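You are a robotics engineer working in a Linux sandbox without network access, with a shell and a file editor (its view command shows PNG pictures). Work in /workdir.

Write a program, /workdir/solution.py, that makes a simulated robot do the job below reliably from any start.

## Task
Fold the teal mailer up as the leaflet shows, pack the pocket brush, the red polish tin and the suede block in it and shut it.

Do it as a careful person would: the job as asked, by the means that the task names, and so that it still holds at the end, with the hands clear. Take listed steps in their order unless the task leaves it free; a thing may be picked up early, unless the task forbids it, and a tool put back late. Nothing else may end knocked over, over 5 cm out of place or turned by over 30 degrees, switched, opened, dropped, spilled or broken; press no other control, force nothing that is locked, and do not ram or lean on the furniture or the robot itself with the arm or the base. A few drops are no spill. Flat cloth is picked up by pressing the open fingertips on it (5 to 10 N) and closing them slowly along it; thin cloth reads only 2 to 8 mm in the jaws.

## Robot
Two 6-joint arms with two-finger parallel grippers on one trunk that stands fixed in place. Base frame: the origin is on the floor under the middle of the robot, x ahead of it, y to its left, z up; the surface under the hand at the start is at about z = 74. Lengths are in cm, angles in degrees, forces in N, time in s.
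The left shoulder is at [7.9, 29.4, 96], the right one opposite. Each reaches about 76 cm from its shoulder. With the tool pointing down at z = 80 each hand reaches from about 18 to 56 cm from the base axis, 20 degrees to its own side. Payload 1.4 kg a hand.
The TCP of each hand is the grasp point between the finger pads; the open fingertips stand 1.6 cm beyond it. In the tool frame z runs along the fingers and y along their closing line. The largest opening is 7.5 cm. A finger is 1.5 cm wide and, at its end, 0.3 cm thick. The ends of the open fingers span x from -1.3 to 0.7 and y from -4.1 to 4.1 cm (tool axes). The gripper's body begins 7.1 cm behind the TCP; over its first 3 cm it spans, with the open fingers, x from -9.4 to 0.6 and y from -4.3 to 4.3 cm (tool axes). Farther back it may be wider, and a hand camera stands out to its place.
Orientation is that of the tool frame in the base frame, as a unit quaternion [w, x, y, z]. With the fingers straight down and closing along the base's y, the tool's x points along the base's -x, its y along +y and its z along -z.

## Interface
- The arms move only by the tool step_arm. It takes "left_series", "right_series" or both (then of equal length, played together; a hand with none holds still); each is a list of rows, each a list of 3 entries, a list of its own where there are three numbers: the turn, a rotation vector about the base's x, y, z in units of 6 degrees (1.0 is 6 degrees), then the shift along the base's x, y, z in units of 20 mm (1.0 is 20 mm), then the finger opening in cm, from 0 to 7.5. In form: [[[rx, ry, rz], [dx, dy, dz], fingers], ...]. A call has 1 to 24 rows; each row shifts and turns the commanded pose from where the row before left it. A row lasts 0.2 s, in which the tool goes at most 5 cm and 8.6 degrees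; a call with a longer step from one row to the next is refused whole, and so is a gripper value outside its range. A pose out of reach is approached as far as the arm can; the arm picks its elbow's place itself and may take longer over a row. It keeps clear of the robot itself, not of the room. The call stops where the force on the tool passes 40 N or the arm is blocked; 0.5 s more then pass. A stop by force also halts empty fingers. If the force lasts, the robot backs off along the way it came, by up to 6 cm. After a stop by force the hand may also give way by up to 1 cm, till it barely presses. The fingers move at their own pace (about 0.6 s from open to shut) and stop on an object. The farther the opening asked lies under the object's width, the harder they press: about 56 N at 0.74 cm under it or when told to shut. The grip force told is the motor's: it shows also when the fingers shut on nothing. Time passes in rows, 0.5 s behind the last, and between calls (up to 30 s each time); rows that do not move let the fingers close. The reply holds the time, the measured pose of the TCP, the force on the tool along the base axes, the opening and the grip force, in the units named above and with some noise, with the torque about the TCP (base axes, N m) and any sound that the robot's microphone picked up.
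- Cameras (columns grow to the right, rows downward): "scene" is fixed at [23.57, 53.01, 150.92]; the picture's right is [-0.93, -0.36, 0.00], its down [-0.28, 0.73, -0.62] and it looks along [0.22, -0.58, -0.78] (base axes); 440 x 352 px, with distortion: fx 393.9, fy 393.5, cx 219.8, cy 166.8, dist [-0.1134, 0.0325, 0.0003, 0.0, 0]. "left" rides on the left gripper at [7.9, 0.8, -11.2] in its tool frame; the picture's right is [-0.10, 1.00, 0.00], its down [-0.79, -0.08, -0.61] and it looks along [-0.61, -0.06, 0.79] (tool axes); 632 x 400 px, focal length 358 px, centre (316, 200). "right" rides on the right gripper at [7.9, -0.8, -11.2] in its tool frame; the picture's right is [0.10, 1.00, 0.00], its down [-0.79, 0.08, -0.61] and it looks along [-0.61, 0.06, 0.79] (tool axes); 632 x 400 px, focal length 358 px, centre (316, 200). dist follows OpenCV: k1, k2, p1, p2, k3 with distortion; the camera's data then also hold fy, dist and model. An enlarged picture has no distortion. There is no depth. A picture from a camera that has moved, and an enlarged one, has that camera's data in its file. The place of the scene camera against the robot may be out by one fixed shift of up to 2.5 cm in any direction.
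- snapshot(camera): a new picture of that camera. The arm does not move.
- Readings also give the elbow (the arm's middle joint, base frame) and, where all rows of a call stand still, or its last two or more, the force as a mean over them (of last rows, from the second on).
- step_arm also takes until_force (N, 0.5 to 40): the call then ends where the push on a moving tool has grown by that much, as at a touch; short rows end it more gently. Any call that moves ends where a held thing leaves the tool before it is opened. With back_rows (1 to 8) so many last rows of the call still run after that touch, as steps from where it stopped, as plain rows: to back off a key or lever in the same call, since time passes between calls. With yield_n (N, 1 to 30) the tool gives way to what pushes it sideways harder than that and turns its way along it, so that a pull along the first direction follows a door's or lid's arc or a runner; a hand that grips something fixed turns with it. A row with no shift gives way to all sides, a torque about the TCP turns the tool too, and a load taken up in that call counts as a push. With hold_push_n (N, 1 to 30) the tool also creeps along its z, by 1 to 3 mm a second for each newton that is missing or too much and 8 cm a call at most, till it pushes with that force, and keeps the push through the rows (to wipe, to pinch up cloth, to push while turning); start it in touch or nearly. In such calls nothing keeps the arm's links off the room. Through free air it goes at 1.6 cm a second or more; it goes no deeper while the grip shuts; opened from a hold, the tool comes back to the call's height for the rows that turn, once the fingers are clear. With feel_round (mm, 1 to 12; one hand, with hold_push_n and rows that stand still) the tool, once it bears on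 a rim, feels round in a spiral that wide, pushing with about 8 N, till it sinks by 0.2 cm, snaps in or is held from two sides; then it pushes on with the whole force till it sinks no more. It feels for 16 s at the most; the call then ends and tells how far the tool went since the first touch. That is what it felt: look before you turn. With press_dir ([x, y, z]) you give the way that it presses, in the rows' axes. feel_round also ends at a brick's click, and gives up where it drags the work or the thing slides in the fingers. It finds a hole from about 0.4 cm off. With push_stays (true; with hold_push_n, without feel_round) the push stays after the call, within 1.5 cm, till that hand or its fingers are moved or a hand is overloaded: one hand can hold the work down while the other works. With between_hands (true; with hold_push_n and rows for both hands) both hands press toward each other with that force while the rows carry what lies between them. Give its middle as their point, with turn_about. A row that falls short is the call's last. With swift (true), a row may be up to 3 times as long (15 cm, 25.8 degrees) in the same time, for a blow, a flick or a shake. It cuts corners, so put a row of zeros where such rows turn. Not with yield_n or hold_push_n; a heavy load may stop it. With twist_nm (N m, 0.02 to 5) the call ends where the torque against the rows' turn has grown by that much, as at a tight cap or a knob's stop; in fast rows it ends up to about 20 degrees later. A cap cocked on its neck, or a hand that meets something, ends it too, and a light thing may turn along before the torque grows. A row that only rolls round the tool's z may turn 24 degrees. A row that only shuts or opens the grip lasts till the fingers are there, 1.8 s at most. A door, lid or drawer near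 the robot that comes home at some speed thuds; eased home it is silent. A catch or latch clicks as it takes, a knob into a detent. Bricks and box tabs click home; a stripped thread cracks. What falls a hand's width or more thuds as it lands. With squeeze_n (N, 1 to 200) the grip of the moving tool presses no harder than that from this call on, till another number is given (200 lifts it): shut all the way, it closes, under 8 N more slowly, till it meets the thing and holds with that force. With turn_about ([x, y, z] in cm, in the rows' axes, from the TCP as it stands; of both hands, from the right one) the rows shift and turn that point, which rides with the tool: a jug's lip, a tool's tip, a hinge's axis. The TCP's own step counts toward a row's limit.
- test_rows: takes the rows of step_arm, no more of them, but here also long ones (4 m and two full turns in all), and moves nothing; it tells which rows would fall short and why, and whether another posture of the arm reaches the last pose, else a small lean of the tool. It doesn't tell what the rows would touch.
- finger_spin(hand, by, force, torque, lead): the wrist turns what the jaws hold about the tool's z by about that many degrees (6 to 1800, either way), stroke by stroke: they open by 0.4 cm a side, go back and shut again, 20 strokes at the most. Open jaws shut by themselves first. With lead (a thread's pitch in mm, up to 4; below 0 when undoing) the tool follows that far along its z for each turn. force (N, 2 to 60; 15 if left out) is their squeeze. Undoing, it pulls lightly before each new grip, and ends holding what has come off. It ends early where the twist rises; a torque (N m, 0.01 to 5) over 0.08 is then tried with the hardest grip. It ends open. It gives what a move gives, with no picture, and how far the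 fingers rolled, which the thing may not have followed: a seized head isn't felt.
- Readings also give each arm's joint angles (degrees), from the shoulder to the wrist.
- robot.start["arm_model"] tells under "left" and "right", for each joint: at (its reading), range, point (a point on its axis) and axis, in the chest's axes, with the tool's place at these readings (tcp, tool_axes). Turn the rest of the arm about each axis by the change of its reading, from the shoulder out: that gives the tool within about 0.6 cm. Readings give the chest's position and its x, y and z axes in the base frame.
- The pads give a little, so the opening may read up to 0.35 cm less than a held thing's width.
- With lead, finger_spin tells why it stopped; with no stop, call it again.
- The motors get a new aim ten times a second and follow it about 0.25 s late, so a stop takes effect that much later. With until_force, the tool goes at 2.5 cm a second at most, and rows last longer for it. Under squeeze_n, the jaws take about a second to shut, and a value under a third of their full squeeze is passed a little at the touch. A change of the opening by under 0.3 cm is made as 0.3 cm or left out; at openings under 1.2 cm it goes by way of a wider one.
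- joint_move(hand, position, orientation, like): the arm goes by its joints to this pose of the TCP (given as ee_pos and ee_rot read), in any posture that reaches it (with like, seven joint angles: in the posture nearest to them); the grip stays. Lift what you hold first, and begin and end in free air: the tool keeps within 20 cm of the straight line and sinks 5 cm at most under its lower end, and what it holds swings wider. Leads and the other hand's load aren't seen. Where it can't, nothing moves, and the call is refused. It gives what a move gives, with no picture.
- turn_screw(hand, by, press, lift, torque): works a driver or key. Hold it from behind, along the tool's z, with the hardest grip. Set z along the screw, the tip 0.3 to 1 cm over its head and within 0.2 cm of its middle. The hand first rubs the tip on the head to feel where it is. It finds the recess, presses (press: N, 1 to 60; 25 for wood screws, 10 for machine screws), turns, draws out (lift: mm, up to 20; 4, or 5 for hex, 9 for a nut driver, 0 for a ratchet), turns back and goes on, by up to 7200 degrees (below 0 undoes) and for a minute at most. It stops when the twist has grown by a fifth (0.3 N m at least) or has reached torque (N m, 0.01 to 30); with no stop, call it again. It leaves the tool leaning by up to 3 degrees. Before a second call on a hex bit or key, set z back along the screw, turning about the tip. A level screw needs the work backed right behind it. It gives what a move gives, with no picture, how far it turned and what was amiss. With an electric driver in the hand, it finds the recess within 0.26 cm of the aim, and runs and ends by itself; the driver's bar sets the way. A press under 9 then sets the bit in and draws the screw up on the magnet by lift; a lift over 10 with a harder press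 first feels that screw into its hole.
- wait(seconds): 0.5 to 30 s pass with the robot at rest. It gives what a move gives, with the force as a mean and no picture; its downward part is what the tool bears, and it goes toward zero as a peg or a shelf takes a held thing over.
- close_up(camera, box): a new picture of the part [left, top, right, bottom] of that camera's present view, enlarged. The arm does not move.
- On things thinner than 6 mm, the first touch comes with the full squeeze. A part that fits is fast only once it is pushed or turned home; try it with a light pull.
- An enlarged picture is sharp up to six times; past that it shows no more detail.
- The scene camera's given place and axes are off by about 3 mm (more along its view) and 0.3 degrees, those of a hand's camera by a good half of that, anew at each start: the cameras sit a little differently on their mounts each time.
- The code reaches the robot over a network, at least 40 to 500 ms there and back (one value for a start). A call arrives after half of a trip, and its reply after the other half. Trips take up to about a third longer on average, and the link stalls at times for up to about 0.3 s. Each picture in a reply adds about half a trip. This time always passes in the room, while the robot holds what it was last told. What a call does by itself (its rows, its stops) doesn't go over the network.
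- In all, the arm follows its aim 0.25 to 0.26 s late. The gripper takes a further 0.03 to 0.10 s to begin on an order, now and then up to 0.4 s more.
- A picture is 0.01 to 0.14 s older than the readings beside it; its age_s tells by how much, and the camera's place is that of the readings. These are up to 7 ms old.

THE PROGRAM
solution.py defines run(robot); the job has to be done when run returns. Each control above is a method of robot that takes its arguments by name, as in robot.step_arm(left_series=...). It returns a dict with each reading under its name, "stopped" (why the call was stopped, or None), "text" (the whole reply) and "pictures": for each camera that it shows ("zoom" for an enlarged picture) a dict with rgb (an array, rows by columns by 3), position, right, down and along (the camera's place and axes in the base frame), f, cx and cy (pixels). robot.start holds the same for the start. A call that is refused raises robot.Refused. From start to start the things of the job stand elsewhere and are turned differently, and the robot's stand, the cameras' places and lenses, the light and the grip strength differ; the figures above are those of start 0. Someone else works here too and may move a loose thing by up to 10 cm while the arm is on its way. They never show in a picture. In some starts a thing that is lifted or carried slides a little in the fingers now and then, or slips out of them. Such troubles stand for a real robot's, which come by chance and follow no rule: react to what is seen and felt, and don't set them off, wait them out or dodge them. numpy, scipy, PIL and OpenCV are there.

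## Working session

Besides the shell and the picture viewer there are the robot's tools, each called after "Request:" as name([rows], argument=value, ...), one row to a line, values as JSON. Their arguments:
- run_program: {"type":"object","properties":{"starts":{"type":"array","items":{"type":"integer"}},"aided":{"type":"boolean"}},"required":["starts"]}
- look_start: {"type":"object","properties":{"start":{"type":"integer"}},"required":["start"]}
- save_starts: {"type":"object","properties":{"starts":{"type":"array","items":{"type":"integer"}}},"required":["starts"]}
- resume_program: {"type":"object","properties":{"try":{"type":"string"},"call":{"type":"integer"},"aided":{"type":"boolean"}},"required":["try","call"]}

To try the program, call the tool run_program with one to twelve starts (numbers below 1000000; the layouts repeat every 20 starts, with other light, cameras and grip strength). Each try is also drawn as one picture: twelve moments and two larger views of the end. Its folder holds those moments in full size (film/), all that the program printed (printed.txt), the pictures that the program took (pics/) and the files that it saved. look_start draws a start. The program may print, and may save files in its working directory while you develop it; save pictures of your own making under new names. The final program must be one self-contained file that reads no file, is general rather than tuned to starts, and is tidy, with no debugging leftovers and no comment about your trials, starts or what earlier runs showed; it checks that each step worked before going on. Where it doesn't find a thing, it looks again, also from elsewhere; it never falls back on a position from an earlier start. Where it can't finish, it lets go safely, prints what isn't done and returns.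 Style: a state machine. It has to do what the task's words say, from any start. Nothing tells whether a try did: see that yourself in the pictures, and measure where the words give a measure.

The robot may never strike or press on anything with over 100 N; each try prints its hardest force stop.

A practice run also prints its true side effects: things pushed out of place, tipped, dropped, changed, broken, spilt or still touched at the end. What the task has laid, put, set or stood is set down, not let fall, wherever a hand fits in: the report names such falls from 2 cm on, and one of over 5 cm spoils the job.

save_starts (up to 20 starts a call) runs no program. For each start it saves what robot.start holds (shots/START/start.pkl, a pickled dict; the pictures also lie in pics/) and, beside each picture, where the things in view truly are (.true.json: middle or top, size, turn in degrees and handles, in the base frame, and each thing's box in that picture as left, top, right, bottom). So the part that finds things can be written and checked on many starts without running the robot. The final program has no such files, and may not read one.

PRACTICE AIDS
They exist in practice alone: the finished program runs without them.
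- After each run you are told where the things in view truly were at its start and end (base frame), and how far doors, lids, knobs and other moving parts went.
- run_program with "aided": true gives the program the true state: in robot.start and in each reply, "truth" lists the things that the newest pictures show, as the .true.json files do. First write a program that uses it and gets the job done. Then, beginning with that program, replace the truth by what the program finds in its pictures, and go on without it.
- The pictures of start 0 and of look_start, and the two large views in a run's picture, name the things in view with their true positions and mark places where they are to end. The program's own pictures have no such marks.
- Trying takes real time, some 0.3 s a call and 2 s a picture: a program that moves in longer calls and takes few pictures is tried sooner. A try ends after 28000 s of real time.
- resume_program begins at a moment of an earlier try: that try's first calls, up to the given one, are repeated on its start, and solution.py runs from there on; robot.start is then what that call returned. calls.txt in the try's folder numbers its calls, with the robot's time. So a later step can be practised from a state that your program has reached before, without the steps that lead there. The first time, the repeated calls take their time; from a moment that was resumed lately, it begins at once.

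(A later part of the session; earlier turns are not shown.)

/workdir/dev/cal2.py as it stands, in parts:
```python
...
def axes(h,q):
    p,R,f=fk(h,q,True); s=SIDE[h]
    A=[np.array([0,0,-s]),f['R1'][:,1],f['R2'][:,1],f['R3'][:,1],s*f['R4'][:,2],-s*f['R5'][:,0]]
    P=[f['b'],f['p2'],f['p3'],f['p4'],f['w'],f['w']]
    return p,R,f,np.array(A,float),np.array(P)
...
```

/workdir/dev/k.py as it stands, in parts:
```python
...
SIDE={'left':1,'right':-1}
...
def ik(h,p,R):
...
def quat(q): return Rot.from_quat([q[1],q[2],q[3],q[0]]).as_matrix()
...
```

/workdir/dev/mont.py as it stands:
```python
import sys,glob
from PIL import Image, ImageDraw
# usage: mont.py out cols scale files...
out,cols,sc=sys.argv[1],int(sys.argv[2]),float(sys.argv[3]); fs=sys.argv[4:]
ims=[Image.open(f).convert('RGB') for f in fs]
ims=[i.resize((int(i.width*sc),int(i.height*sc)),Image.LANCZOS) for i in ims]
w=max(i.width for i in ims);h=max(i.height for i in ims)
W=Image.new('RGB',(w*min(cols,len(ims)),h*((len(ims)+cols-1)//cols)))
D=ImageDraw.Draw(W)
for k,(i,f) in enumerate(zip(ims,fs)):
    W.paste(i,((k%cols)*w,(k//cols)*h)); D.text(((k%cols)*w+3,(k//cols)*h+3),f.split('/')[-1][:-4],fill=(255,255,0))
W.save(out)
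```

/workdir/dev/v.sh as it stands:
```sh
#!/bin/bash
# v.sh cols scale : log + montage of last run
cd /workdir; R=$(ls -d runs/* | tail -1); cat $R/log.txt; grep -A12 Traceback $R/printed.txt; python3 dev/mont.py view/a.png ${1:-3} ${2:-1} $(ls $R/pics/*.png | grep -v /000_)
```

```bash
mkdir -p /workdir/dev/src && cd /workdir/dev/src && cat > a_base.py <<'EOF'
"""Folds the teal mailer, packs brush, tin and block in it and shuts it.

Lengths are in cm and angles in degrees. A pose is (place, rotation matrix); a hand's place is the
point between its fingertips. The mailer's frame stands in the middle of its floor, with x toward
the lid and z up.
"""
import cv2
import numpy as np
from scipy.ndimage import map_coordinates
from scipy.optimize import least_squares
from scipy.spatial.transform import Rotation

TABLE = 74.0
LEFT, RIGHT = 1, -1
SIDE_NAME = {LEFT: 'left', RIGHT: 'right'}
X, Y, Z = np.eye(3)


class Setback(Exception):
    """A step did not work."""


# ---------------------------------------------------------------- geometry

def sin(angle):
    return np.sin(np.radians(angle))


def cos(angle):
    return np.cos(np.radians(angle))


def bearing(vector):
    return np.degrees(np.arctan2(vector[1], vector[0]))


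def wrapped(angle):
    return (angle + 180) % 360 - 180


def unit(vector):
    return np.asarray(vector, float) / np.linalg.norm(vector)


def turn(vector):
    """Rotation matrix of a rotation vector."""
    return cv2.Rodrigues(np.radians(np.asarray(vector, float)))[0]


def turn_between(start, end):
    """Rotation vector that takes one orientation to another."""
    return Rotation.from_matrix(end @ start.T).as_rotvec(degrees=True)


def pointing(fingers, camera):
    """Orientation of a hand whose fingers point one way and whose camera stands out the other."""
    z = unit(fingers)
    x = unit(camera - z * (z @ camera))
    return np.column_stack([x, np.cross(z, x), z])


# ---------------------------------------------------------------- arms

FINGERTIP = np.array([0, 0, 1.6])
WRIST_TO_TCP = np.array([4.4, 0, 16.64])
FLANGE = np.array([[0, 0, 1], [0, 1, 0], [-1, 0, 0]], float)
JOINT_LOW = np.array([-148, -88, 2, -88, 2, -118.0])
JOINT_HIGH = np.array([173, 118, 175, 88, 178, 118.0])
JOINT_PLAY = np.array([0.27, 0.85, 0.47, 0.35, 0.42, 0.41])
OPEN = 7.5


def shoulder(side):
    return np.array([6.0, 30.0 * side, 96.0])


def arm_chain(side, q):
    """Elbow, forearm's end, wrist, TCP and tool orientation at these joint angles."""
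    R = turn(-side * q[0] * Z)
    place = shoulder(side) + R @ [2, 0, 0]
    R = R @ turn(q[1] * Y)
    elbow = place + R @ [0, 0, 26.4]
    R = R @ turn((q[2] - 90) * Y)
    forearm = elbow + R @ [24.5, 0, 6]
    R = R @ turn(q[3] * Y)
    wrist = forearm + R @ [7.4, 0, 0]
    R = R @ turn(side * (q[4] - 90) * Z) @ turn(-side * q[5] * X) @ FLANGE
    return elbow, forearm, wrist, wrist + R @ WRIST_TO_TCP, R


def arm_joints(side, tcp, R):
    """Joint angles that give this pose of the TCP, or None where it is out of reach."""
    wrist = tcp - R @ WRIST_TO_TCP - shoulder(side)
    swing = bearing(wrist)
    M = turn(-swing * Z) @ R @ FLANGE.T
    yaw = np.degrees(np.arcsin(np.clip(M[1, 0], -1, 1)))
    pitch = (bearing([M[0, 0], -M[2, 0]]) + 90) % 360 - 90
    roll = bearing(((turn(pitch * Y) @ turn(yaw * Z)).T @ M)[1:, 1])
    out, up = np.hypot(*wrist[:2]) - 2 - 7.4 * cos(pitch), wrist[2] + 7.4 * sin(pitch)
    upper, lower = 26.4, np.hypot(24.5, 6)
    stretch = (out ** 2 + up ** 2 - upper ** 2 - lower ** 2) / (2 * upper * lower)
    if abs(stretch) > 1:
        return None
    bend = np.degrees(np.arccos(stretch))
    lift = bearing([up, out]) - bearing([upper + lower * cos(bend), lower * sin(bend)])
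    elbow = bend + bearing([24.5, 6])
    return np.array([-side * swing, lift, elbow, pitch - lift - elbow + 90, 90 + side * yaw, -side * roll])


class Hand:
    """One arm: what it reads, what it was told, and by how much its readings are off."""

    def __init__(self, side, reply):
        self.side, self.name = side, SIDE_NAME[side]
        self.errors = np.zeros(15)  # joint zeros, shoulder's shift and turn, camera's turn
        self.camera_shift = np.zeros(3)
        self.read(reply)
        self.rest()
        self.opening = min(self.gap, OPEN)

    def read(self, reply):
        rotation = Rotation.from_quat(np.roll(reply[f'{self.name}_ee_rot'], -1)).as_matrix()
        self.reading = np.array(reply[f'{self.name}_ee_pos'], float), rotation
        self.q = arm_joints(self.side, *self.reading)
        if self.q is None:
            self.q = np.delete(reply[f'{self.name}_joint angles'], 2)
        self.gap = float(reply[f'{self.name}_finger_gap'])
        self.force = np.array(reply[f'{self.name}_contact_force'], float)

    def rest(self):
        """Takes the arm's present place as its aim."""
        self.aim, self.told, self.play = self.q.copy(), self.reading, np.zeros(6)

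    def pose_at(self, q, errors=None):
        errors = self.errors if errors is None else errors
        *_, tcp, R = arm_chain(self.side, q + errors[:6])
        lean, root = turn(errors[9:12]), shoulder(self.side)
        return root + errors[6:9] + lean @ (tcp + R @ FINGERTIP - root), lean @ R

    def joints_for(self, place, R, margin=1.0):
        """Readings at which the fingertips truly have this pose, or None."""
        back, root = turn(-self.errors[9:12]), shoulder(self.side)
        q = arm_joints(self.side, root + back @ (place - R @ FINGERTIP - root - self.errors[6:9]), back @ R)
        if q is None:
            return None
        q -= self.errors[:6]
        return q if np.all(q > JOINT_LOW + margin) and np.all(q < JOINT_HIGH - margin) else None

    @property
    def pose(self):
        return self.pose_at(self.q)

    @property
    def goal(self):
        return self.pose_at(self.aim)

    def row(self, q, opening):
        """The row of step_arm that takes the arm to q, led by as much as its joints stick."""
        self.play = np.clip(self.play + 8 * (q - self.aim), -JOINT_PLAY, JOINT_PLAY)
        *_, tcp, R = arm_chain(self.side, q + self.play)
        row = [list(turn_between(self.told[1], R) / 6), list((tcp - self.told[0]) / 2), float(opening)]
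        self.aim, self.told, self.opening = q, (tcp, R), opening
        return row

    def line(self, stops, pace, swivel=6.0):
        """(joints, opening) for each row of a straight way through stops of (place, rotation, opening)."""
        (place, R), opening, way = self.goal, self.opening, []
        for end, end_R, end_opening in stops:
            end, end_R = place if end is None else end, R if end_R is None else end_R
            opening = opening if end_opening is None else end_opening
            twist = turn_between(R, end_R)
            count = max(np.linalg.norm(end - place) / pace, np.linalg.norm(twist) / swivel)
            count = max(1, int(np.ceil(count - 0.05)))
            for part in np.arange(1, count + 1) / count:
                q = self.joints_for(place + (end - place) * part, turn(twist * part) @ R)
                if q is None:
                    raise Setback(f'the {self.name} hand does not reach {np.round(end)}')
                way.append((q, opening))
            place, R = end, end_R
        return way

    def swing(self, stops):
        """Like line, but by the joints: for long ways through free air."""
        q, opening, way = self.aim, self.opening, []
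        for place, R, end_opening in stops:
            end = self.joints_for(place, R)
            if end is None:
                raise Setback(f'the {self.name} hand does not reach {np.round(place)}')
            opening = opening if end_opening is None else end_opening
            poses = [self.pose_at(q + (end - q) * part) for part in np.linspace(0, 1, 9)]
            count = 8 * max(max(np.linalg.norm(b[0] - a[0]) / 3.2, np.linalg.norm(turn_between(a[1], b[1])) / 6.4)
                            for a, b in zip(poses, poses[1:]))
            count = max(1, int(np.ceil(count)))
            way += [(q + (end - q) * part, opening) for part in np.arange(1, count + 1) / count]
            q = end
        return way

    def stay(self, rows, opening=None):
        return [(self.aim, self.opening if opening is None else opening)] * rows


class Body:
    """Both arms."""

    def __init__(self, robot):
        self.robot = robot
        self.hands = {side: Hand(side, robot.start) for side in (LEFT, RIGHT)}

    def play(self, ways, **options):
        """Plays the ways of one or both hands. Returns why the robot stopped short, or None."""
        length = max(map(len, ways.values()))
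        for first in range(0, length, 24):
            series = {f'{hand.name}_series': [hand.row(*way[min(i, len(way) - 1)])
                                              for i in range(first, min(first + 24, length))]
                      for hand, way in ways.items()}
            reply = self.robot.step_arm(**series, **options)
            for hand in self.hands.values():
                hand.read(reply)
            if reply['stopped']:
                for hand in ways:
                    hand.rest()
                return reply['stopped']
        return None


EOF
cat > x_harness.py <<'EOF'
import time, pickle
np.set_printoptions(precision=1,suppress=True,linewidth=170)
LOG=open('log.txt','w')
def log(*a): print(*a,file=LOG); LOG.flush()
def short(n): return ''.join(w[0] for w in n[12:].split()).upper()
CAL={0:{1:[0.44,0.11,0.39,-0.84,2.27,2.14,-0.24,-0.14,0.09,0.24,-0.41,-0.11,0.24,-0.05,-0.11,0.1,0.04,-0.01],-1:[0.01,0.16,1.02,1.3,-0.03,-0.48,0.96,-0.12,-0.09,-0.22,-0.69,0.,-0.5,-0.04,0.31,-0.07,-0.18,-0.11]},
9:{1:[1.14,0.38,-0.19,-3.57,3.73,-2.97,-1.53,-0.22,0.27,0.23,-0.63,-0.29,0.02,-0.06,0.25,0.09,-0.05,0.04],-1:[-0.03,0.14,0.2,3.68,0.87,3.11,1.42,-0.06,-0.3,0.07,-0.4,-0.01,-0.23,-0.11,0.32,-0.04,-0.22,-0.05]},
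14:{1:[-0.02,-0.35,0.53,-1.19,0.27,1.32,-0.39,0.01,0.01,0.16,-0.1,0.01,0.13,0.01,-0.03,0.16,-0.11,-0.01],-1:[0.11,-0.3,0.56,2.39,0.18,0.77,1.15,-0.05,-0.15,-0.26,-0.04,0.03,-0.16,-0.1,0.21,0.09,-0.13,0.03]}}
class Spy:
    def __init__(s,robot):
        s.robot=robot; s.start=robot.start; s.Refused=robot.Refused; s.T={}; s.n=0; s.upd(robot.start)
    def upd(s,r):
        for t in r.get('truth',[]): s.T[t['name']]=t
        s.now={t['name'] for t in r.get('truth',[])}; s.r=r
        extra=[l for l in r.get('text','').split('\n') if not l.startswith(('left','right','chest','time','truth')) and l.strip()]
        if any(w in ' '.join(extra).lower() for w in ('sound','click','heard','thud')): log('SOUND',s.n,extra)
        if r.get('stopped'): log('STOP',s.n,r['stopped'])
    def __getattr__(s,k):
        def f(**kw):
            r=getattr(s.robot,k)(**kw); s.n+=1; s.upd(r); return r
        return f
def proj(c,P):
    d=np.atleast_2d(P)-c['position']; z=d@c['along']; x=d@c['right']/z; y=d@c['down']/z
    if c.get('dist') is not None:
        r=x*x+y*y; k=1+c['dist'][0]*r+c['dist'][1]*r*r; x,y=x*k,y*k
    return np.c_[c['cx']+c['f']*x,c['cy']+c.get('fy',c['f'])*y]
class Lab:
    def __init__(s,robot,start):
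        s.spy=Spy(robot); s.body=Body(s.spy); s.L,s.R=s.body.hands[1],s.body.hands[-1]; s.H=s.body.hands
        for k,h in s.H.items(): e=np.array(CAL[start][k]); h.errors=np.r_[e[:12],e[15:]]; h.camera_shift=e[12:15]
        s.sc=robot.start.get('pictures',{}).get('scene') or s.spy.snapshot(camera='scene')['pictures']['scene']
        if 'teal mailer' not in s.spy.T: s.spy.snapshot(camera='scene')
        s.find()
    def find(s):
        m=s.spy.T['teal mailer']; s.o=np.r_[m['centre'][:2],74.]; s.M=turn((m['yaw']+90)*Z)
    def W(s,p,R=None,g=None): return (None if p is None else s.o+s.M@np.array(p,float),None if R is None else s.M@R,g)
    def go(s,h,*stops,pace=2.,**kw): return s.body.play({h:h.line([s.W(*t) for t in stops],pace)},**kw)
    def fly(s,h,*stops): return s.body.play({h:h.swing([s.W(*t) for t in stops])})
    def at(s,h): p,R=h.pose; return s.M.T@(p-s.o),s.M.T@R
    def state(s):
        T=s.spy.T; m=T.get('teal mailer'); o=''
        if m: o='M %s y%.0f t%s '%(s.M.T@(m['centre']-s.o),m['yaw']+90,m['tilt'])
        return o+' '.join('%s=%.0f'%(short(n),t['now']) for n,t in sorted(T.items()) if 'now' in t and n in s.spy.now and abs(t['now'])>.6)
    def show(s,tag,*hs):
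        o='%d %s'%(s.spy.n,tag)
        for h in hs: o+=' |%s p%s e%s F%s g%.1f'%(h.name[0],s.at(h)[0],(h.pose[0]-h.goal[0])@s.M,h.force@s.M,h.gap)
        log(o.replace('  ',' '),'|',s.state())
    def zoom(s,p=(0,0,2),w=16):
        P=s.o+s.M@p; u=proj(s.sc,P)[0]; w=max(37,w*s.sc['f']/np.linalg.norm(P-s.sc['position']))
        u=np.clip(u,[w,w*.8],[440-w,352-w*.8])
        s.spy.close_up(camera='scene',box=[int(u[0]-w),int(u[1]-w*.8),int(u[0]+w),int(u[1]+w*.8)])
    def snap(s,c): return s.spy.snapshot(camera=c)['pictures'][c]
V=lambda *a: np.array(a,float)
EOF
cat > ../x1.py <<'EOF'
def run(robot):
    A=Lab(robot,9); L,R=A.L,A.R
    # right holds, left folds the front wall
    RH=pointing(V(-.3,.5,-1),V(-1,0,0))
    A.fly(R,([6,-3,10],RH,0)); A.go(R,([6,-3,.6],)); A.show('above',R); A.go(R,([6,-3,-2.4],),pace=1); A.show('hold',R)
    g=7.5; T=pointing(V(1,0,-1),V(0,1,0))
    if L.joints_for(*A.W([-9,3,3],T)[:2]) is None: T=pointing(V(1,0,-1),V(0,-1,0))
    up=T[:,1]*np.sign(T[2,1]); off=up*(g/2+.25)
    def arc(t,r,d=0): return (V(-4.85-r*cos(t)-d*sin(t),2.6,r*sin(t)-d*cos(t))+off,)
    A.fly(L,(V(-11.2,2.6,8)+off,T,g)); log(L.q)
    A.go(L,(V(-11.2,2.6,.5)+off,),pace=1.5); A.show('pre',L); log(off)
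    A.go(L,(V(-11.2,2.6,-.7)+off,),pace=.4); A.show('touch',L)
    A.go(L,(V(-11.2,2.6,-.15)+off,),pace=.4); A.show('unload',L)
    A.go(L,(V(-8.8,2.6,-.15)+off,),pace=.3); A.show('push',L)
    for t in (10,20,30,45,60):
        A.go(L,arc(t,3.7),pace=.25); A.show(('arc',t),L)
    A.zoom()
    for t in (80,100,120,140,155,170,180):
        A.go(L,arc(t-8,3.7),arc(t,3.7),pace=.5); A.show(('arc',t),L)
    A.zoom()
    A.go(L,*[arc(t,3.7) for t in (160,140,120,100,80,60)],pace=.7); A.show('back',L)
    A.zoom()
EOF
cd /workdir; cat > dev/b.sh <<'EOF'
#!/bin/bash
cd /workdir; cat dev/src/[a-w]_*.py dev/src/x_harness.py dev/$1.py > solution.py; python3 -c "import ast;ast.parse(open('solution.py').read())"
EOF
chmod +x dev/b.sh; dev/b.sh x1
```

```text
(no output)
```

Request:
run_program(starts=[9], aided=true)

```text
start 9: the program ran to its end; ended at 39 s after 24 calls; force stops 0; side effects: care box back is still touched; picture: runs/013_start9/film.png
truly, at the start (base frame, cm): teal mailer middle [41.1, -4.5, 74.1], turned -112.0 degrees; pocket brush middle [53.4, 19.4, 75.0], turned -10.0 degrees; teal mailer inside top [41.5, -4.6, 74.2], turned -112.0 degrees; red polish tin middle [65.1, -39.6, 74.9], turned 12.0 degrees; suede block middle [43.8, -28.6, 74.9], turned 52.0 degrees; teal mailer front wall middle [34.3, -1.7, 74.1], turned to 0.0 degrees (shut 90.0, open 0.0); teal mailer right inner wall middle [34.9, -19.5, 74.1], turned to -0.0 degrees (shut 90.0, open 0.0); teal mailer left front ear middle [38.2, 7.5, 74.1], turned to -0.0 degrees (shut 90.0, open 0.0); teal mailer right wall top middle [36.0, -17.0, 74.1], turned to -0.0 degrees (shut 90.0, open 0.0); teal mailer right outer wall middle [37.0, -14.4, 74.1], turned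 to -0.0 degrees (shut 90.0, open 0.0); teal mailer right front ear middle [30.6, -10.9, 74.1], turned to -0.0 degrees (shut 90.0, open 0.0); teal mailer right back ear middle [44.1, -16.4, 74.1], turned to 0.0 degrees (shut 90.0, open 0.0); teal mailer left outer wall middle [45.2, 5.4, 74.1], turned to -0.0 degrees (shut 90.0, open 0.0); teal mailer left wall top middle [46.3, 8.0, 74.1], turned to -0.0 degrees (shut 90.0, open 0.0); teal mailer right lid wing middle [51.4, -18.6, 74.1], turned to 0.0 degrees (shut 90.0, open 0.0); teal mailer left inner wall middle [47.3, 10.6, 74.1], turned to -0.0 degrees (shut 90.0, open 0.0)
truly, at the end (base frame, cm): teal mailer middle [41.8, -4.1, 74.1], turned -113.0 degrees; pocket brush middle [53.4, 19.4, 75.0], turned -10.0 degrees; teal mailer inside top [42.2, -4.2, 74.2], turned -113.0 degrees; red polish tin middle [65.1, -39.6, 74.9], turned 12.0 degrees; suede block middle [43.8, -28.6, 74.9], turned 52.0 degrees; teal mailer back wall middle [48.7, -7.0, 74.1], turned to -0.0 degrees (shut 90.0, open 0.0); teal mailer right back ear middle [44.7, -16.0, 74.1], turned to 0.0 degrees (shut 90.0, open 0.0); teal mailer front wall middle [35.0, -1.2, 74.1], turned to 0.0 degrees (shut 90.0, open 0.0); teal mailer lid middle [55.4, -9.8, 74.1], turned to 0.0 degrees (shut 90.0, open 0.0); teal mailer right outer wall middle [37.7, -13.9, 74.1], turned to 0.0 degrees (shut 90.0, open 0.0); teal mailer right lid wing middle [52.0, -18.3, 74.1], turned to 0.0 degrees (shut 90.0, open 0.0); teal mailer left front ear middle [39.0, 7.9, 74.1], turned to 0.0 degrees (shut 90.0, open 0.0); teal mailer right wall top middle [36.6, -16.5, 74.1], turned to -0.0 degrees (shut 90.0, open 0.0); teal mailer left outer wall middle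 [46.0, 5.8, 74.1], turned to 0.0 degrees (shut 90.0, open 0.0); teal mailer left back ear middle [52.4, 2.3, 74.1], turned to 0.0 degrees (shut 90.0, open 0.0); teal mailer right front ear middle [31.3, -10.4, 74.1], turned to 0.0 degrees (shut 90.0, open 0.0)
truly, parts that move: teal mailer front wall turns from 90 (shut) to 0 (open) degrees: 0 at the start, 0 to 0 on the way, 0 at the end; teal mailer right inner wall turns from 90 (shut) to 0 (open) degrees: -0 at the start, -0 to -0 on the way, -0 at the end; teal mailer left front ear turns from 90 (shut) to 0 (open) degrees: -0 at the start, -0 to -0 on the way, 0 at the end; teal mailer right wall top turns from 90 (shut) to 0 (open) degrees: -0 at the start, -0 to -0 on the way, -0 at the end; teal mailer right outer wall turns from 90 (shut) to 0 (open) degrees: -0 at the start, -0 to -0 on the way, 0 at the end; teal mailer right front ear turns from 90 (shut) to 0 (open) degrees: -0 at the start, -0 to -0 on the way, 0 at the end; teal mailer right back ear turns from 90 (shut) to 0 (open) degrees: 0 at the start, 0 to 0 on the way, 0 at the end; teal mailer left outer wall turns from 90 (shut) to 0 (open) degrees: -0 at the start, -0 to -0 on the way, 0 at the end
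```

```bash
cd /workdir; dev/v.sh 3 0.8
```

```text
2 above |r p[ 6. -3.  0.7] e[-0. -0.  0.1] F[-0.3 -0.4 2.4] g0.0 | M [0.  0.  0.1] y-22 t0 
3 hold |r p[ 5.8 -2.6 0.2] e[-0.2 0.4 2.6] F[-5.3 -5.9 10.1] g0.0 | M [0.1 0.4 0.1] y-22 t0 
[ 58.4  16.9 131.3  -3.2 111.4 -57.9]
5 pre |l p[-8.6 2.7 3.2] e[-0.2 0.1 -0.1] F[ 1.2 -1.4 2.8] g7.5 | M [0.1 0.4 0.1] y-22 t0 
[ 2.8 -0.   2.8]
6 touch |l p[-8.6 2.8 2.8] e[-0.2 0.2 0.7] F[-5.2 0.6 10.6] g7.5 | M [0.1 0.4 0.1] y-22 t0 
7 unload |l p[-8.6 2.8 2.9] e[-0.2 0.2 0.2] F[ 1.2 -2.3 -2.3] g7.5 | M [0.1 0.4 0.1] y-22 t0 
8 push |l p[-6.9 2.6 2.7] e[-0.9 -0.  0.1] F[-10.  1.  9.2] g7.5 | M [0.4 0.6 0.1] y-23 t0 
9 ('arc', 10) |l p[-6.7 2.7 2.8] e[-1.  0.1 -0.6] F[-3.1 -0.7 -3. ] g7.5 | M [0.5 0.6 0.1] y-23 t0 
10 ('arc', 20) |l p[-5.7 2.6 3.9] e[-0.2 -0. -0.2] F[-0.6 -0.4 -3.5] g7.5 | M [0.5 0.6 0.1] y-23 t0 
11 ('arc', 30) |l p[-5.4 2.5 4.6] e[-0.2 -0.1 -0.1] F[-0.2 0.5 -2.4] g7.5 | M [0.5 0.6 0.1] y-23 t0 
12 ('arc', 45) |l p[-4.8 2.6 5.4] e[-0.1 0. -0. ] F[-2.1 0.3 -2.7] g7.5 | M [0.5 0.6 0.1] y-23 t0 
13 ('arc', 60) |l p[-3.9 2.6 6.1] e[-0.1 0.  0.1] F[-1.4 -0.1 -2.2] g7.5 | M [0.5 0.6 0.1] y-23 t0 
15 ('arc', 80) |l p[-2.9 2.7 6.3] e[-0.2 0.1 -0.2] F[-3.8 1.3 1.5] g7.5 | M [0.5 0.6 0.1] y-23 t0 
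16 ('arc', 100) |l p[-1.5 2.6 6.3] e[-0.1 -0. -0.2] F[-3.2 1.4 0.7] g7.5 | M [0.5 0.6 0.1] y-23 t0 
17 ('arc', 120) |l p[-0.2 2.5 6. ] e[-0.1 -0.1 -0.1] F[-4.8 2.  1.7] g7.5 | M [0.5 0.6 0.1] y-23 t0 
18 ('arc', 140) |l p[0.7 2.7 5. ] e[-0.1 0.1 -0.2] F[-4.4 2.  2.1] g7.5 | M [0.5 0.6 0.1] y-23 t0 
19 ('arc', 155) |l p[1.3 2.7 4.3] e[-0.  0.1 -0.1] F[-3.4 1.4 1.6] g7.5 | M [0.5 0.6 0.1] y-23 t0 
20 ('arc', 170) |l p[1.7 2.7 3.2] e[ 0.1 0.1 -0.3] F[-3.6 0.9 1.2] g7.5 | M [0.5 0.6 0.1] y-23 t0 
21 ('arc', 180) |l p[1.9 2.6 3. ] e[ 0.2 -0.  0.2] F[-6.  1.8 5.3] g7.5 | M [0.5 0.6 0.1] y-23 t0 
23 back |l p[-4.  2.7 5.9] e[-0.1 0.1 -0.1] F[ 3.9 -1.4 -2.9] g7.5 | M [0.5 0.6 0.1] y-23 t0 
```

```bash
cd /workdir; cat > dev/x2.py <<'EOF'
def run(robot):
    A=Lab(robot,9); L,R=A.L,A.R
    RH=pointing(V(-.1,.3,-1),V(-1,0,0))
    A.fly(R,([3,-4,10],RH,0)); A.go(R,([3,-4,.6],)); A.go(R,([3,-4,-4],),pace=1); A.show('hold',R)
    g=7.5
    for tilt in (0,10,20,30,38,46,55):
      for push,pace in ((1.5,.2),(3,.2),(3,.8)):
        A.find()
        T=pointing(V(sin(tilt),0,-cos(tilt)),V(0,1,0))
        up=T[:,1]*np.sign(T[0,1]); off=up*(g/2+.25)
        try:
            A.go(L,(V(-10.8,2.6,2)+off,T,g),(V(-10.8,2.6,-.2)+off,),pace=1.5)
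            A.go(L,(V(-10+push,2.6,-.2)+off,),pace=.4); p=A.at(L)[0]-off; F=L.force@A.M
            A.go(L,(V(-10+push,2.6,1.1)+off,),pace=pace); q=A.at(L)[0]-off
            log(tilt,push,pace,'push',p,F,'lift',q,L.force@A.M,A.state())
            A.go(L,(V(-12,2.6,1.5)+off,),pace=1.5)
            if A.spy.T['teal mailer front wall']['now']>1.5:
                A.go(L,(V(-12,2.6,5)+off,),(V(-9.3,2.6,5)+off,),(V(-9.3,2.6,-1)+off,),(V(-9.3,2.6,2)+off,)); A.show('flat')
        except Setback as e: log(e)
EOF
dev/b.sh x2
```

```text
(no output)
```

Request:
run_program(starts=[9], aided=true)

```text
start 9: the program ran to its end; ended at 165 s after 87 calls; force stops 1, the hardest at 41 N; side effects: care box front is still touched; picture: runs/014_start9/film.png
truly, at the start (base frame, cm): teal mailer middle [41.1, -4.5, 74.1], turned -112.0 degrees; pocket brush middle [53.4, 19.4, 75.0], turned -10.0 degrees; teal mailer inside top [41.5, -4.6, 74.2], turned -112.0 degrees; red polish tin middle [65.1, -39.6, 74.9], turned 12.0 degrees; suede block middle [43.8, -28.6, 74.9], turned 52.0 degrees; teal mailer front wall middle [34.3, -1.7, 74.1], turned to 0.0 degrees (shut 90.0, open 0.0); teal mailer right inner wall middle [34.9, -19.5, 74.1], turned to -0.0 degrees (shut 90.0, open 0.0); teal mailer left front ear middle [38.2, 7.5, 74.1], turned to -0.0 degrees (shut 90.0, open 0.0); teal mailer right wall top middle [36.0, -17.0, 74.1], turned to -0.0 degrees (shut 90.0, open 0.0); teal mailer right outer wall middle [37.0, -14.4, 74.1], turned to -0.0 degrees (shut 90.0, open 0.0); teal mailer right front ear middle [30.6, -10.9, 74.1], turned to -0.0 degrees (shut 90.0, open 0.0); teal mailer right back ear middle [44.1, -16.4, 74.1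], turned to 0.0 degrees (shut 90.0, open 0.0); teal mailer left outer wall middle [45.2, 5.4, 74.1], turned to -0.0 degrees (shut 90.0, open 0.0); teal mailer left wall top middle [46.3, 8.0, 74.1], turned to -0.0 degrees (shut 90.0, open 0.0); teal mailer right lid wing middle [51.4, -18.6, 74.1], turned to 0.0 degrees (shut 90.0, open 0.0); teal mailer left inner wall middle [47.3, 10.6, 74.1], turned to -0.0 degrees (shut 90.0, open 0.0)
truly, at the end (base frame, cm): teal mailer middle [48.2, -15.0, 74.1], turned -169.0 degrees; pocket brush middle [53.4, 19.4, 75.0], turned -10.0 degrees; teal mailer inside top [48.3, -15.4, 74.2], turned -169.0 degrees; red polish tin middle [65.1, -39.6, 74.9], turned 12.0 degrees; suede block middle [37.5, -28.5, 74.9], turned 19.0 degrees; teal mailer front wall middle [46.8, -7.8, 74.1], turned to 0.0 degrees (shut 90.0, open 0.0); teal mailer right front ear middle [37.1, -9.8, 74.1], turned to 0.0 degrees (shut 90.0, open 0.0); teal mailer right outer wall middle [37.7, -17.1, 74.1], turned to 0.0 degrees (shut 90.0, open 0.0); teal mailer right wall top middle [35.0, -17.6, 74.1], turned to 0.0 degrees (shut 90.0, open 0.0); teal mailer left front ear middle [56.6, -6.0, 74.1], turned to 0.1 degrees (shut 90.0, open 0.0); teal mailer right inner wall middle [32.3, -18.2, 74.1], turned to 0.0 degrees (shut 90.0, open 0.0); teal mailer back wall middle [49.7, -22.3, 74.1], turned to -0.0 degrees (shut 90.0, open 0.0); teal mailer right back ear middle [39.9, -24.1, 74.1], turned to 0.3 degrees (shut 90.0, open 0.0); teal mailer left outer wall middle [58.7, -13.0, 74.1], turned to 0.0 degrees (shut 90.0, open 0.0); teal mailer left wall top middle [61.5, -12.4, 74.1], turned to -0.0 degrees (shut 90.0, open 0.0); teal mailer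 left back ear middle [59.4, -20.2, 74.1], turned to 0.2 degrees (shut 90.0, open 0.0)
truly, parts that move: teal mailer front wall turns from 90 (shut) to 0 (open) degrees: 0 at the start, 0 to 0 on the way, 0 at the end; teal mailer right inner wall turns from 90 (shut) to 0 (open) degrees: -0 at the start, -0 to -0 on the way, 0 at the end; teal mailer left front ear turns from 90 (shut) to 0 (open) degrees: -0 at the start, -0 to 0.1 on the way, 0.1 at the end; teal mailer right wall top turns from 90 (shut) to 0 (open) degrees: -0 at the start, -0 to -0 on the way, 0 at the end; teal mailer right outer wall turns from 90 (shut) to 0 (open) degrees: -0 at the start, -0 to -0 on the way, 0 at the end; teal mailer right front ear turns from 90 (shut) to 0 (open) degrees: -0 at the start, -0 to -0 on the way, 0 at the end; teal mailer right back ear turns from 90 (shut) to 0 (open) degrees: 0 at the start, 0 to 0.3 on the way, 0.3 at the end; teal mailer left outer wall turns from 90 (shut) to 0 (open) degrees: -0 at the start, -0 to 0.1 on the way, 0 at the end
```

```bash
cd /workdir; cat $(ls -d runs/* | tail -1)/log.txt
```

```text
3 hold |r p[ 2.8 -3.6 -0.1] e[-0.2 0.4 3.9] F[-2.3 -9.3 19.6] g0.0 | M [0.1 0.4 0.1] y-22 t0 
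0 1.5 0.2 push [-9.6  2.6  0.3] [-7.8  1.7  3.9] lift [-8.6  2.5  0.3] [ 0.3 -1.  -1.2] M [-0.   0.1  0.1] y-22 t0 
0 3 0.2 push [-11.    2.6   0.6] [-12.7  -0.6   9.8] lift [-11.    2.6   0.6] [-5.6 -2.5  7.1] M [0.  0.  0.1] y-22 t0 
0 3 0.8 push [-8.3  2.9  0.5] [-13.9  -0.5  12.9] lift [-8.3  2.9  0.5] [-14.1   0.4  13.1] M [0.2 0.1 0.1] y-23 t0 
10 1.5 0.2 push [-8.6  2.7 -0.4] [-12.   -0.6  24.4] lift [-8.6  2.7 -0.3] [ 0.6 -5.1 15. ] M [0.  0.  0.1] y-23 t0 
10 3 0.2 push [-8.6  2.7 -0.6] [-9.7 -1.8 23.7] lift [-8.5  2.7 -0.5] [-0.9 -4.7 14.1] M [0.  0.  0.1] y-23 t0 
10 3 0.8 push [-8.6  2.7 -0.7] [-10.   -2.8  22.4] lift [-8.5  2.7 -0.6] [ 0.2 -5.4 13.6] M [0.  0.  0.1] y-23 t0 
20 1.5 0.2 push [-8.5  2.6 -0.5] [-13.2  -2.4  31.4] lift [-8.5  2.6 -0.3] [-5.2 -4.8 19.9] M [-0.   0.1  0.1] y-23 t0 
20 3 0.2 push [-8.4  2.5 -0.6] [-14.3  -2.2  30.6] lift [-8.4  2.5 -0.5] [-4.5 -5.5 20. ] M [0.1 0.  0.1] y-23 t0 
20 3 0.8 push [-8.5  2.5 -0.6] [-15.5  -2.4  31.2] lift [-8.4  2.5 -0.5] [-3.6 -5.8 19.2] M [0.  0.  0.1] y-23 t0 
STOP 40 stopped in row 4 (left hand): the force on the tool passed its limit at 41 N (the readings are from after the stop); the commanded pose is now the measured one
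30 1.5 0.2 push [-8.7  2.5  0.2] [-7.3  0.8  8.3] lift [-8.4  2.6  0.6] [ 0.7 -1.6 -1.9] M [0.1 0.  0.1] y-23 t0 
30 3 0.2 push [-10.8   2.7  -0.6] [-14.9  -1.1  17.6] lift [-7.2  2.4  0.9] [-1.5  0.8 -0.1] M [0.2 0.1 0.1] y-24 t0 
30 3 0.8 push [-10.8   2.6  -0.7] [-16.5  -0.7  19.4] lift [-7.7  2.4  0.6] [ 1.  -0.9 -2.2] M [0.2 0.1 0.1] y-25 t0 
38 1.5 0.2 push [-10.5   2.5  -0.3] [-15.9  -0.2  17.9] lift [-8.6  2.6  0.7] [-2.3 -0.6 -0.6] M [0.3 0.1 0.1] y-26 t0 
38 3 0.2 push [-10.6   2.4  -0.6] [-21.1  -1.3  24.7] lift [-6.9  2.6  1.4] [-3.2  1.   3.5] M [0.  0.  0.1] y-26 t0 
38 3 0.8 push [-10.8   2.4  -0.6] [-23.2  -2.8  25.9] lift [-7.   2.7  1.4] [-2.4  0.4  1.5] M [0.  0.  0.1] y-26 t0 
46 1.5 0.2 push [-8.6  2.5 -0. ] [-9.2  0.2 10.6] lift [-8.6  2.6  0.4] [ 1.2 -1.4 -4.5] M [ 1.8 -0.1  0.1] y-30 t0 
46 3 0.2 push [-6.6  2.5  0.2] [-4.9  0.2  6.2] lift [-7.2  2.7  0.4] [ 2.1 -0.8 -3.3] M [ 2.8 -0.5  0.1] y-35 t0 
46 3 0.8 push [-6.4  2.6  0.2] [-4.4 -0.8  4.9] lift [-7.1  2.7  0.3] [ 4.3 -1.1 -4. ] M [ 1.9 -0.5  0.1] y-42 t0 
55 1.5 0.2 push [-8.3  2.8  0.2] [-7.9 -1.4  7.2] lift [-8.5  2.5  0.6] [ 3.2 -0.7 -2.9] M [ 1.8 -0.8  0.1] y-50 t0 
55 3 0.2 push [-6.6  3.1  0.3] [-5.2  0.   3.8] lift [-7.2  2.8  0.4] [ 3.3  0.1 -5. ] M [ 2.1 -0.8  0.1] y-59 t0 
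55 3 0.8 push [-6.9  3.2  0.2] [-7.5 -0.6  5.6] lift [-7.2  2.9  0.4] [ 5.1  4.  -5. ] M [ 2.1 -2.2  0.1] y-79 t0 
```

View /workdir/runs/014_start9/film.png

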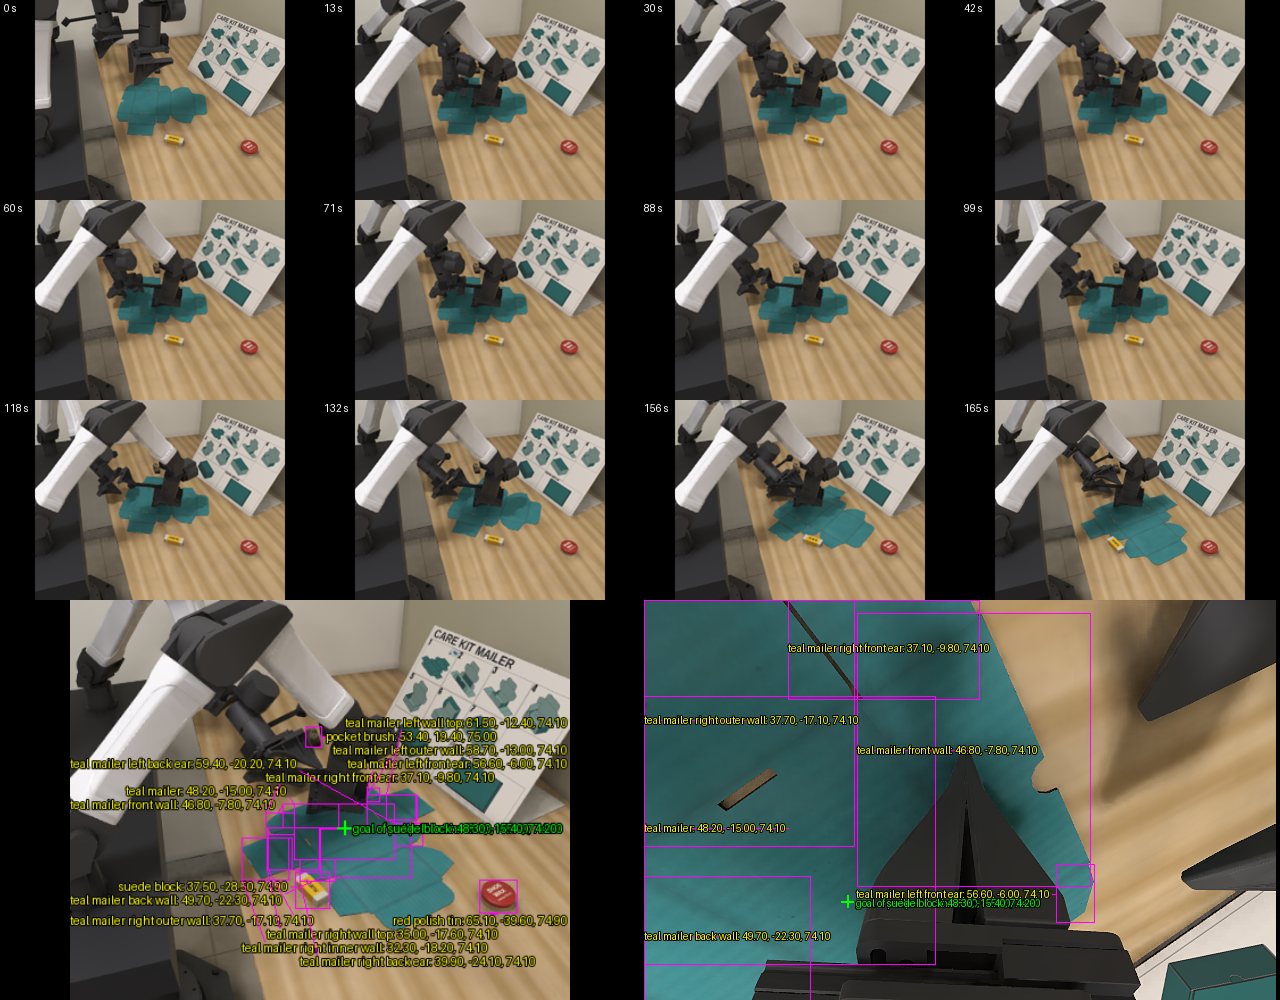

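```bash
cd /workdir; sed -n 1,30p runs/014_start9/calls.txt | cut -c1-220; ls runs/014_start9 runs/014_start9/film
```

```text
1 2.1 s step_arm
2 4.0 s step_arm
3 5.8 s step_arm
4 10.7 s step_arm
5 12.7 s step_arm
6 14.9 s step_arm
7 16.3 s step_arm
8 17.8 s step_arm
9 20.6 s step_arm
10 21.6 s step_arm
11 22.6 s step_arm
12 24.1 s step_arm
13 25.5 s step_arm
14 26.5 s step_arm
15 28.1 s step_arm
16 29.8 s step_arm
17 31.8 s step_arm
18 34.0 s step_arm
19 35.4 s step_arm
20 36.9 s step_arm
21 39.7 s step_arm
22 42.0 s step_arm
23 43.6 s step_arm
24 45.1 s step_arm
25 48.0 s step_arm
26 49.2 s step_arm
27 50.9 s step_arm
28 52.5 s step_arm
29 54.6 s step_arm
30 56.8 s step_arm
runs/014_start9:
calls.txt
film
film.png
log.txt
pics
printed.txt
solution.py

runs/014_start9/film:
00_0s.png
01_13s.png
02_30s.png
03_42s.png
04_60s.png
05_71s.png
06_88s.png
07_99s.png
08_118s.png
09_132s.png
10_156s.png
11_165s.png
```

```bash
cd /workdir && cat > dev/stiff.py <<'EOF'
import sys,pickle
exec(open('dev/cal2.py').read().split("if __name__")[0])
for s in (0,9,14):
  T,E=pickle.load(open(f'runs/012_start{s}/cal.pkl','rb'))
  for h in SIDE:
    L=[];Tq=[]
    for hh,c,r,p in E:
        if hh!=h: continue
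        q=ik(h,r[h+'_ee_pos'],quat(r[h+'_ee_rot'])); P,R,f,A,O=axes(h,q)
        F=np.array(r[h+'_contact_force']);M=np.array(r[h+'_wrist_torque'])
        Tq.append([A[j]@(np.cross(P-O[j],F)/100+M) for j in range(6)]); L.append(np.radians(ik(h,*c)-q))
    L=np.array(L);Tq=np.array(Tq)
    print(s,h,np.array([np.polyfit(L[:,j],Tq[:,j],1)[0] for j in range(6)]),np.array([np.corrcoef(L[:,j],Tq[:,j])[0,1] for j in range(6)]),Tq.std(0))
EOF
python3 dev/stiff.py
```

```text
0 left [ -31.43   18.89 -110.08   55.48   -1.18   -5.19] [-0.48  0.41 -0.75  0.46 -0.06 -0.28] [0.33 0.59 1.49 1.01 0.15 0.14]
0 right [-32.94  28.02 -91.51  79.62   1.3   -9.78] [-0.51  0.54 -0.56  0.48  0.08 -0.49] [0.33 0.71 1.71 1.33 0.12 0.17]
9 left [-44.99  22.1  -61.71  29.5    1.34  -7.76] [-0.33  0.4  -0.46  0.2   0.06 -0.33] [0.57 0.78 1.8  1.43 0.17 0.17]
9 right [-31.66  33.44 -92.1   18.26   2.47 -10.84] [-0.38  0.61 -0.69  0.36  0.13 -0.42] [0.34 0.81 1.8  1.4  0.12 0.2 ]
14 left [ -30.26   24.64 -127.93   76.52    3.39   -6.11] [-0.46  0.51 -0.82  0.61  0.19 -0.3 ] [0.34 0.62 1.64 1.16 0.12 0.16]
14 right [ -27.49   30.92 -109.92   90.11   -1.79  -10.4 ] [-0.37  0.5  -0.65  0.55 -0.12 -0.36] [0.38 0.83 1.82 1.41 0.13 0.19]
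```

```bash
cd /workdir; cat > dev/x3.py <<'EOF'
def run(robot):
    A=Lab(robot,9 if abs(robot.start['truth'][0]['centre'][0]-41.1)<.3 else 14); A.o=V(0,0,74); A.M=np.eye(3); D=[]; rng=np.random.default_rng(0)
    for h in (A.L,A.R):
        s=h.side
        for p,z,x in (([30,36*s,0],V(0,0,-1),V(-1,0,0)),([45,38*s,0],V(.3,-.6*s,-1),V(-1,0,0)),([38,30*s,0],V(.7,0,-1),V(0,s,0))):
            p=V(*p); T=pointing(z,x)
            A.fly(h,(p+15*Z,T,0)); A.go(h,(p+.3*Z,))
            for i in range(10):
                d=V(*rng.uniform(-1.5,1.5,2),-rng.uniform(1,4))
                A.go(h,(p+d,),pace=1)
                D.append((s,h.q.copy(),arm_joints(s,*h.told),h.play.copy(),h.force.copy(),A.spy.r[h.name+'_wrist_torque'],h.pose[0]-p-A.o,d))
            A.go(h,(p+15*Z,))
    pickle.dump(D,open('k.pkl','wb'))
EOF
dev/b.sh x3
```

```text
(no output)
```

Request:
run_program(starts=[9], aided=true)

```text
start 9: the program crashed; ended at 123 s after 72 calls; force stops 7, the hardest at 58 N; side effects: none; picture: runs/015_start9/film.png
truly, at the start (base frame, cm): teal mailer middle [41.1, -4.5, 74.1], turned -112.0 degrees; pocket brush middle [53.4, 19.4, 75.0], turned -10.0 degrees; teal mailer inside top [41.5, -4.6, 74.2], turned -112.0 degrees; red polish tin middle [65.1, -39.6, 74.9], turned 12.0 degrees; suede block middle [43.8, -28.6, 74.9], turned 52.0 degrees; teal mailer front wall middle [34.3, -1.7, 74.1], turned to 0.0 degrees (shut 90.0, open 0.0); teal mailer right inner wall middle [34.9, -19.5, 74.1], turned to -0.0 degrees (shut 90.0, open 0.0); teal mailer left front ear middle [38.2, 7.5, 74.1], turned to -0.0 degrees (shut 90.0, open 0.0); teal mailer right wall top middle [36.0, -17.0, 74.1], turned to -0.0 degrees (shut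 90.0, open 0.0); teal mailer right outer wall middle [37.0, -14.4, 74.1], turned to -0.0 degrees (shut 90.0, open 0.0); teal mailer right front ear middle [30.6, -10.9, 74.1], turned to -0.0 degrees (shut 90.0, open 0.0); teal mailer right back ear middle [44.1, -16.4, 74.1], turned to 0.0 degrees (shut 90.0, open 0.0); teal mailer left outer wall middle [45.2, 5.4, 74.1], turned to -0.0 degrees (shut 90.0, open 0.0); teal mailer left wall top middle [46.3, 8.0, 74.1], turned to -0.0 degrees (shut 90.0, open 0.0); teal mailer right lid wing middle [51.4, -18.6, 74.1], turned to 0.0 degrees (shut 90.0, open 0.0); teal mailer left inner wall middle [47.3, 10.6, 74.1], turned to -0.0 degrees (shut 90.0, open 0.0)
truly, at the end (base frame, cm): teal mailer middle [41.1, -4.5, 74.1], turned -112.0 degrees; pocket brush middle [53.4, 19.4, 75.0], turned -10.0 degrees; teal mailer inside top [41.5, -4.6, 74.2], turned -112.0 degrees; red polish tin middle [65.1, -39.6, 74.9], turned 12.0 degrees; suede block middle [43.8, -28.6, 74.9], turned 52.0 degrees; teal mailer right inner wall middle [34.9, -19.5, 74.1], turned to -0.0 degrees (shut 90.0, open 0.0); teal mailer right wall top middle [36.0, -17.0, 74.1], turned to -0.0 degrees (shut 90.0, open 0.0); teal mailer right back ear middle [44.1, -16.4, 74.1], turned to 0.0 degrees (shut 90.0, open 0.0); teal mailer right outer wall middle [37.0, -14.4, 74.1], turned to -0.0 degrees (shut 90.0, open 0.0); teal mailer right lid wing middle [51.4, -18.6, 74.1], turned to 0.0 degrees (shut 90.0, open 0.0); teal mailer right front ear middle [30.6, -10.9, 74.1], turned to -0.0 degrees (shut 90.0, open 0.0); teal mailer back wall middle [48.0, -7.3, 74.1], turned to -0.0 degrees (shut 90.0, open 0.0); teal mailer lid middle [54.8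, -10.1, 74.1], turned to -0.0 degrees (shut 90.0, open 0.0); teal mailer front wall middle [34.3, -1.7, 74.1], turned to 0.0 degrees (shut 90.0, open 0.0); teal mailer tuck flap middle [61.3, -12.8, 74.1], turned to -0.0 degrees (shut 90.0, open 0.0); teal mailer left inner wall middle [47.3, 10.6, 74.1], turned to -0.0 degrees (shut 90.0, open 0.0)
truly, parts that move: teal mailer front wall turns from 90 (shut) to 0 (open) degrees: 0 at the start, 0 to 0 on the way, 0 at the end; teal mailer right inner wall turns from 90 (shut) to 0 (open) degrees: -0 at the start, -0 to -0 on the way, -0 at the end; teal mailer left front ear turns from 90 (shut) to 0 (open) degrees: -0 at the start, -0 to -0 on the way, -0 at the end; teal mailer right wall top turns from 90 (shut) to 0 (open) degrees: -0 at the start, -0 to -0 on the way, -0 at the end; teal mailer right outer wall turns from 90 (shut) to 0 (open) degrees: -0 at the start, -0 to -0 on the way, -0 at the end; teal mailer right front ear turns from 90 (shut) to 0 (open) degrees: -0 at the start, -0 to -0 on the way, -0 at the end; teal mailer right back ear turns from 90 (shut) to 0 (open) degrees: 0 at the start, 0 to 0 on the way, 0 at the end; teal mailer left outer wall turns from 90 (shut) to 0 (open) degrees: -0 at the start, -0 to -0 on the way, -0 at the end
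Traceback (most recent call last):
  File "solution.py", line 288, in run
    A.go(h,(p+d,),pace=1)
    ~~~~^^^^^^^^^^^^^^^^^
  File "solution.py", line 262, in go
    def go(s,h,*stops,pace=2.,**kw): return s.body.play({h:h.line([s.W(*t) for t in stops],pace)},**kw)
                                                           ~~~~~~^^^^^^^^^^^^^^^^^^^^^^^^^^^^^^^
  File "solution.py", line 177, in line
    raise Setback(f'the {self.name} hand does not reach {np.round(end)}')
<run_path>.Setback: the right hand does not reach [ 37. -31.  70.]
```

```bash
cd /workdir; R=$(ls -d runs/* | tail -1); cat $R/log.txt; cat > dev/stiff2.py <<EOF
import sys,pickle
exec(open('dev/cal2.py').read().split("if __name__")[0])
E=pickle.load(open('$R/k.pkl','rb')); L=[];Tq=[]
for i,(s,q,qc,play,F,M,p,d) in enumerate(E):
    h={1:'left',-1:'right'}[s]; P,R,f,A,O=axes(h,q); P=P+R@[0,0,1.6]
    t=np.array([A[j]@np.cross(P-O[j],F)/100 for j in range(6)]); L.append(qc-q-play);Tq.append(t)
    if i<14: print(d,p,F,qc-q,t)
L=np.radians(L);Tq=np.array(Tq)
for sl in (slice(0,30),slice(30,60)):
    print(np.array([Tq[sl,j]@Tq[sl,j]/(L[sl,j]@Tq[sl,j]) for j in range(6)]),np.array([np.corrcoef(L[sl,j],Tq[sl,j])[0,1] for j in range(6)]))
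EOF
python3 dev/stiff2.py
```

```text
STOP 4 stopped in row 4 (left hand): the force on the tool passed its limit at 43 N (the readings are from after the stop); the commanded pose is now the measured one
STOP 29 stopped in row 2 (left hand): the force on the tool passed its limit at 52 N (the readings are from after the stop); the commanded pose is now the measured one
STOP 30 stopped in row 4 (left hand): the force on the tool passed its limit at 54 N (the readings are from after the stop); the commanded pose is now the measured one
STOP 31 stopped in row 3 (left hand): the force on the tool passed its limit at 44 N (the readings are from after the stop); the commanded pose is now the measured one
STOP 32 stopped in row 5 (left hand): the arm was blocked (forearm on the robot's body); the commanded pose is now the measured one
STOP 69 stopped in row 3 (right hand): the force on the tool passed its limit at 54 N (the readings are from after the stop); the commanded pose is now the measured one
STOP 70 stopped in row 3 (right hand): the force on the tool passed its limit at 58 N (the readings are from after the stop); the commanded pose is now the measured one
STOP 72 stopped in row 3 (right hand): the force on the tool passed its limit at 40 N (the readings are from after the stop); the commanded pose is now the measured oneTraceback (most recent call last):
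  File "/workdir/dev/stiff2.py", line 3, in <module>
    E=pickle.load(open('runs/015_start9/k.pkl','rb')); L=[];Tq=[]
                  ~~~~^^^^^^^^^^^^^^^^^^^^^^^^^^^^^^
FileNotFoundError: [Errno 2] No such file or directory: 'runs/015_start9/k.pkl'
```

```bash
cd /workdir; python3 - <<'EOF'
s=open('dev/x3.py').read()
s=s.replace("([38,30*s,0],V(.7,0,-1),V(0,s,0))","([48,28*s+6,0] if s>0 else [52,-34,0],V(.7,0,-1),V(0,s,0))").replace("[45,38*s,0]","[40,38*s,0]").replace("-rng.uniform(1,4)","-rng.uniform(.7,2.3)").replace("rng.uniform(-1.5,1.5,2)","rng.uniform(-1.2,1.2,2)")
s=s.replace("                D.append","                pickle.dump(D,open('k.pkl','wb'))\n                if not A.spy.r['stopped']: D.append")
open('dev/x3.py','w').write(s)
EOF
dev/b.sh x3
```

```text
(no output)
```

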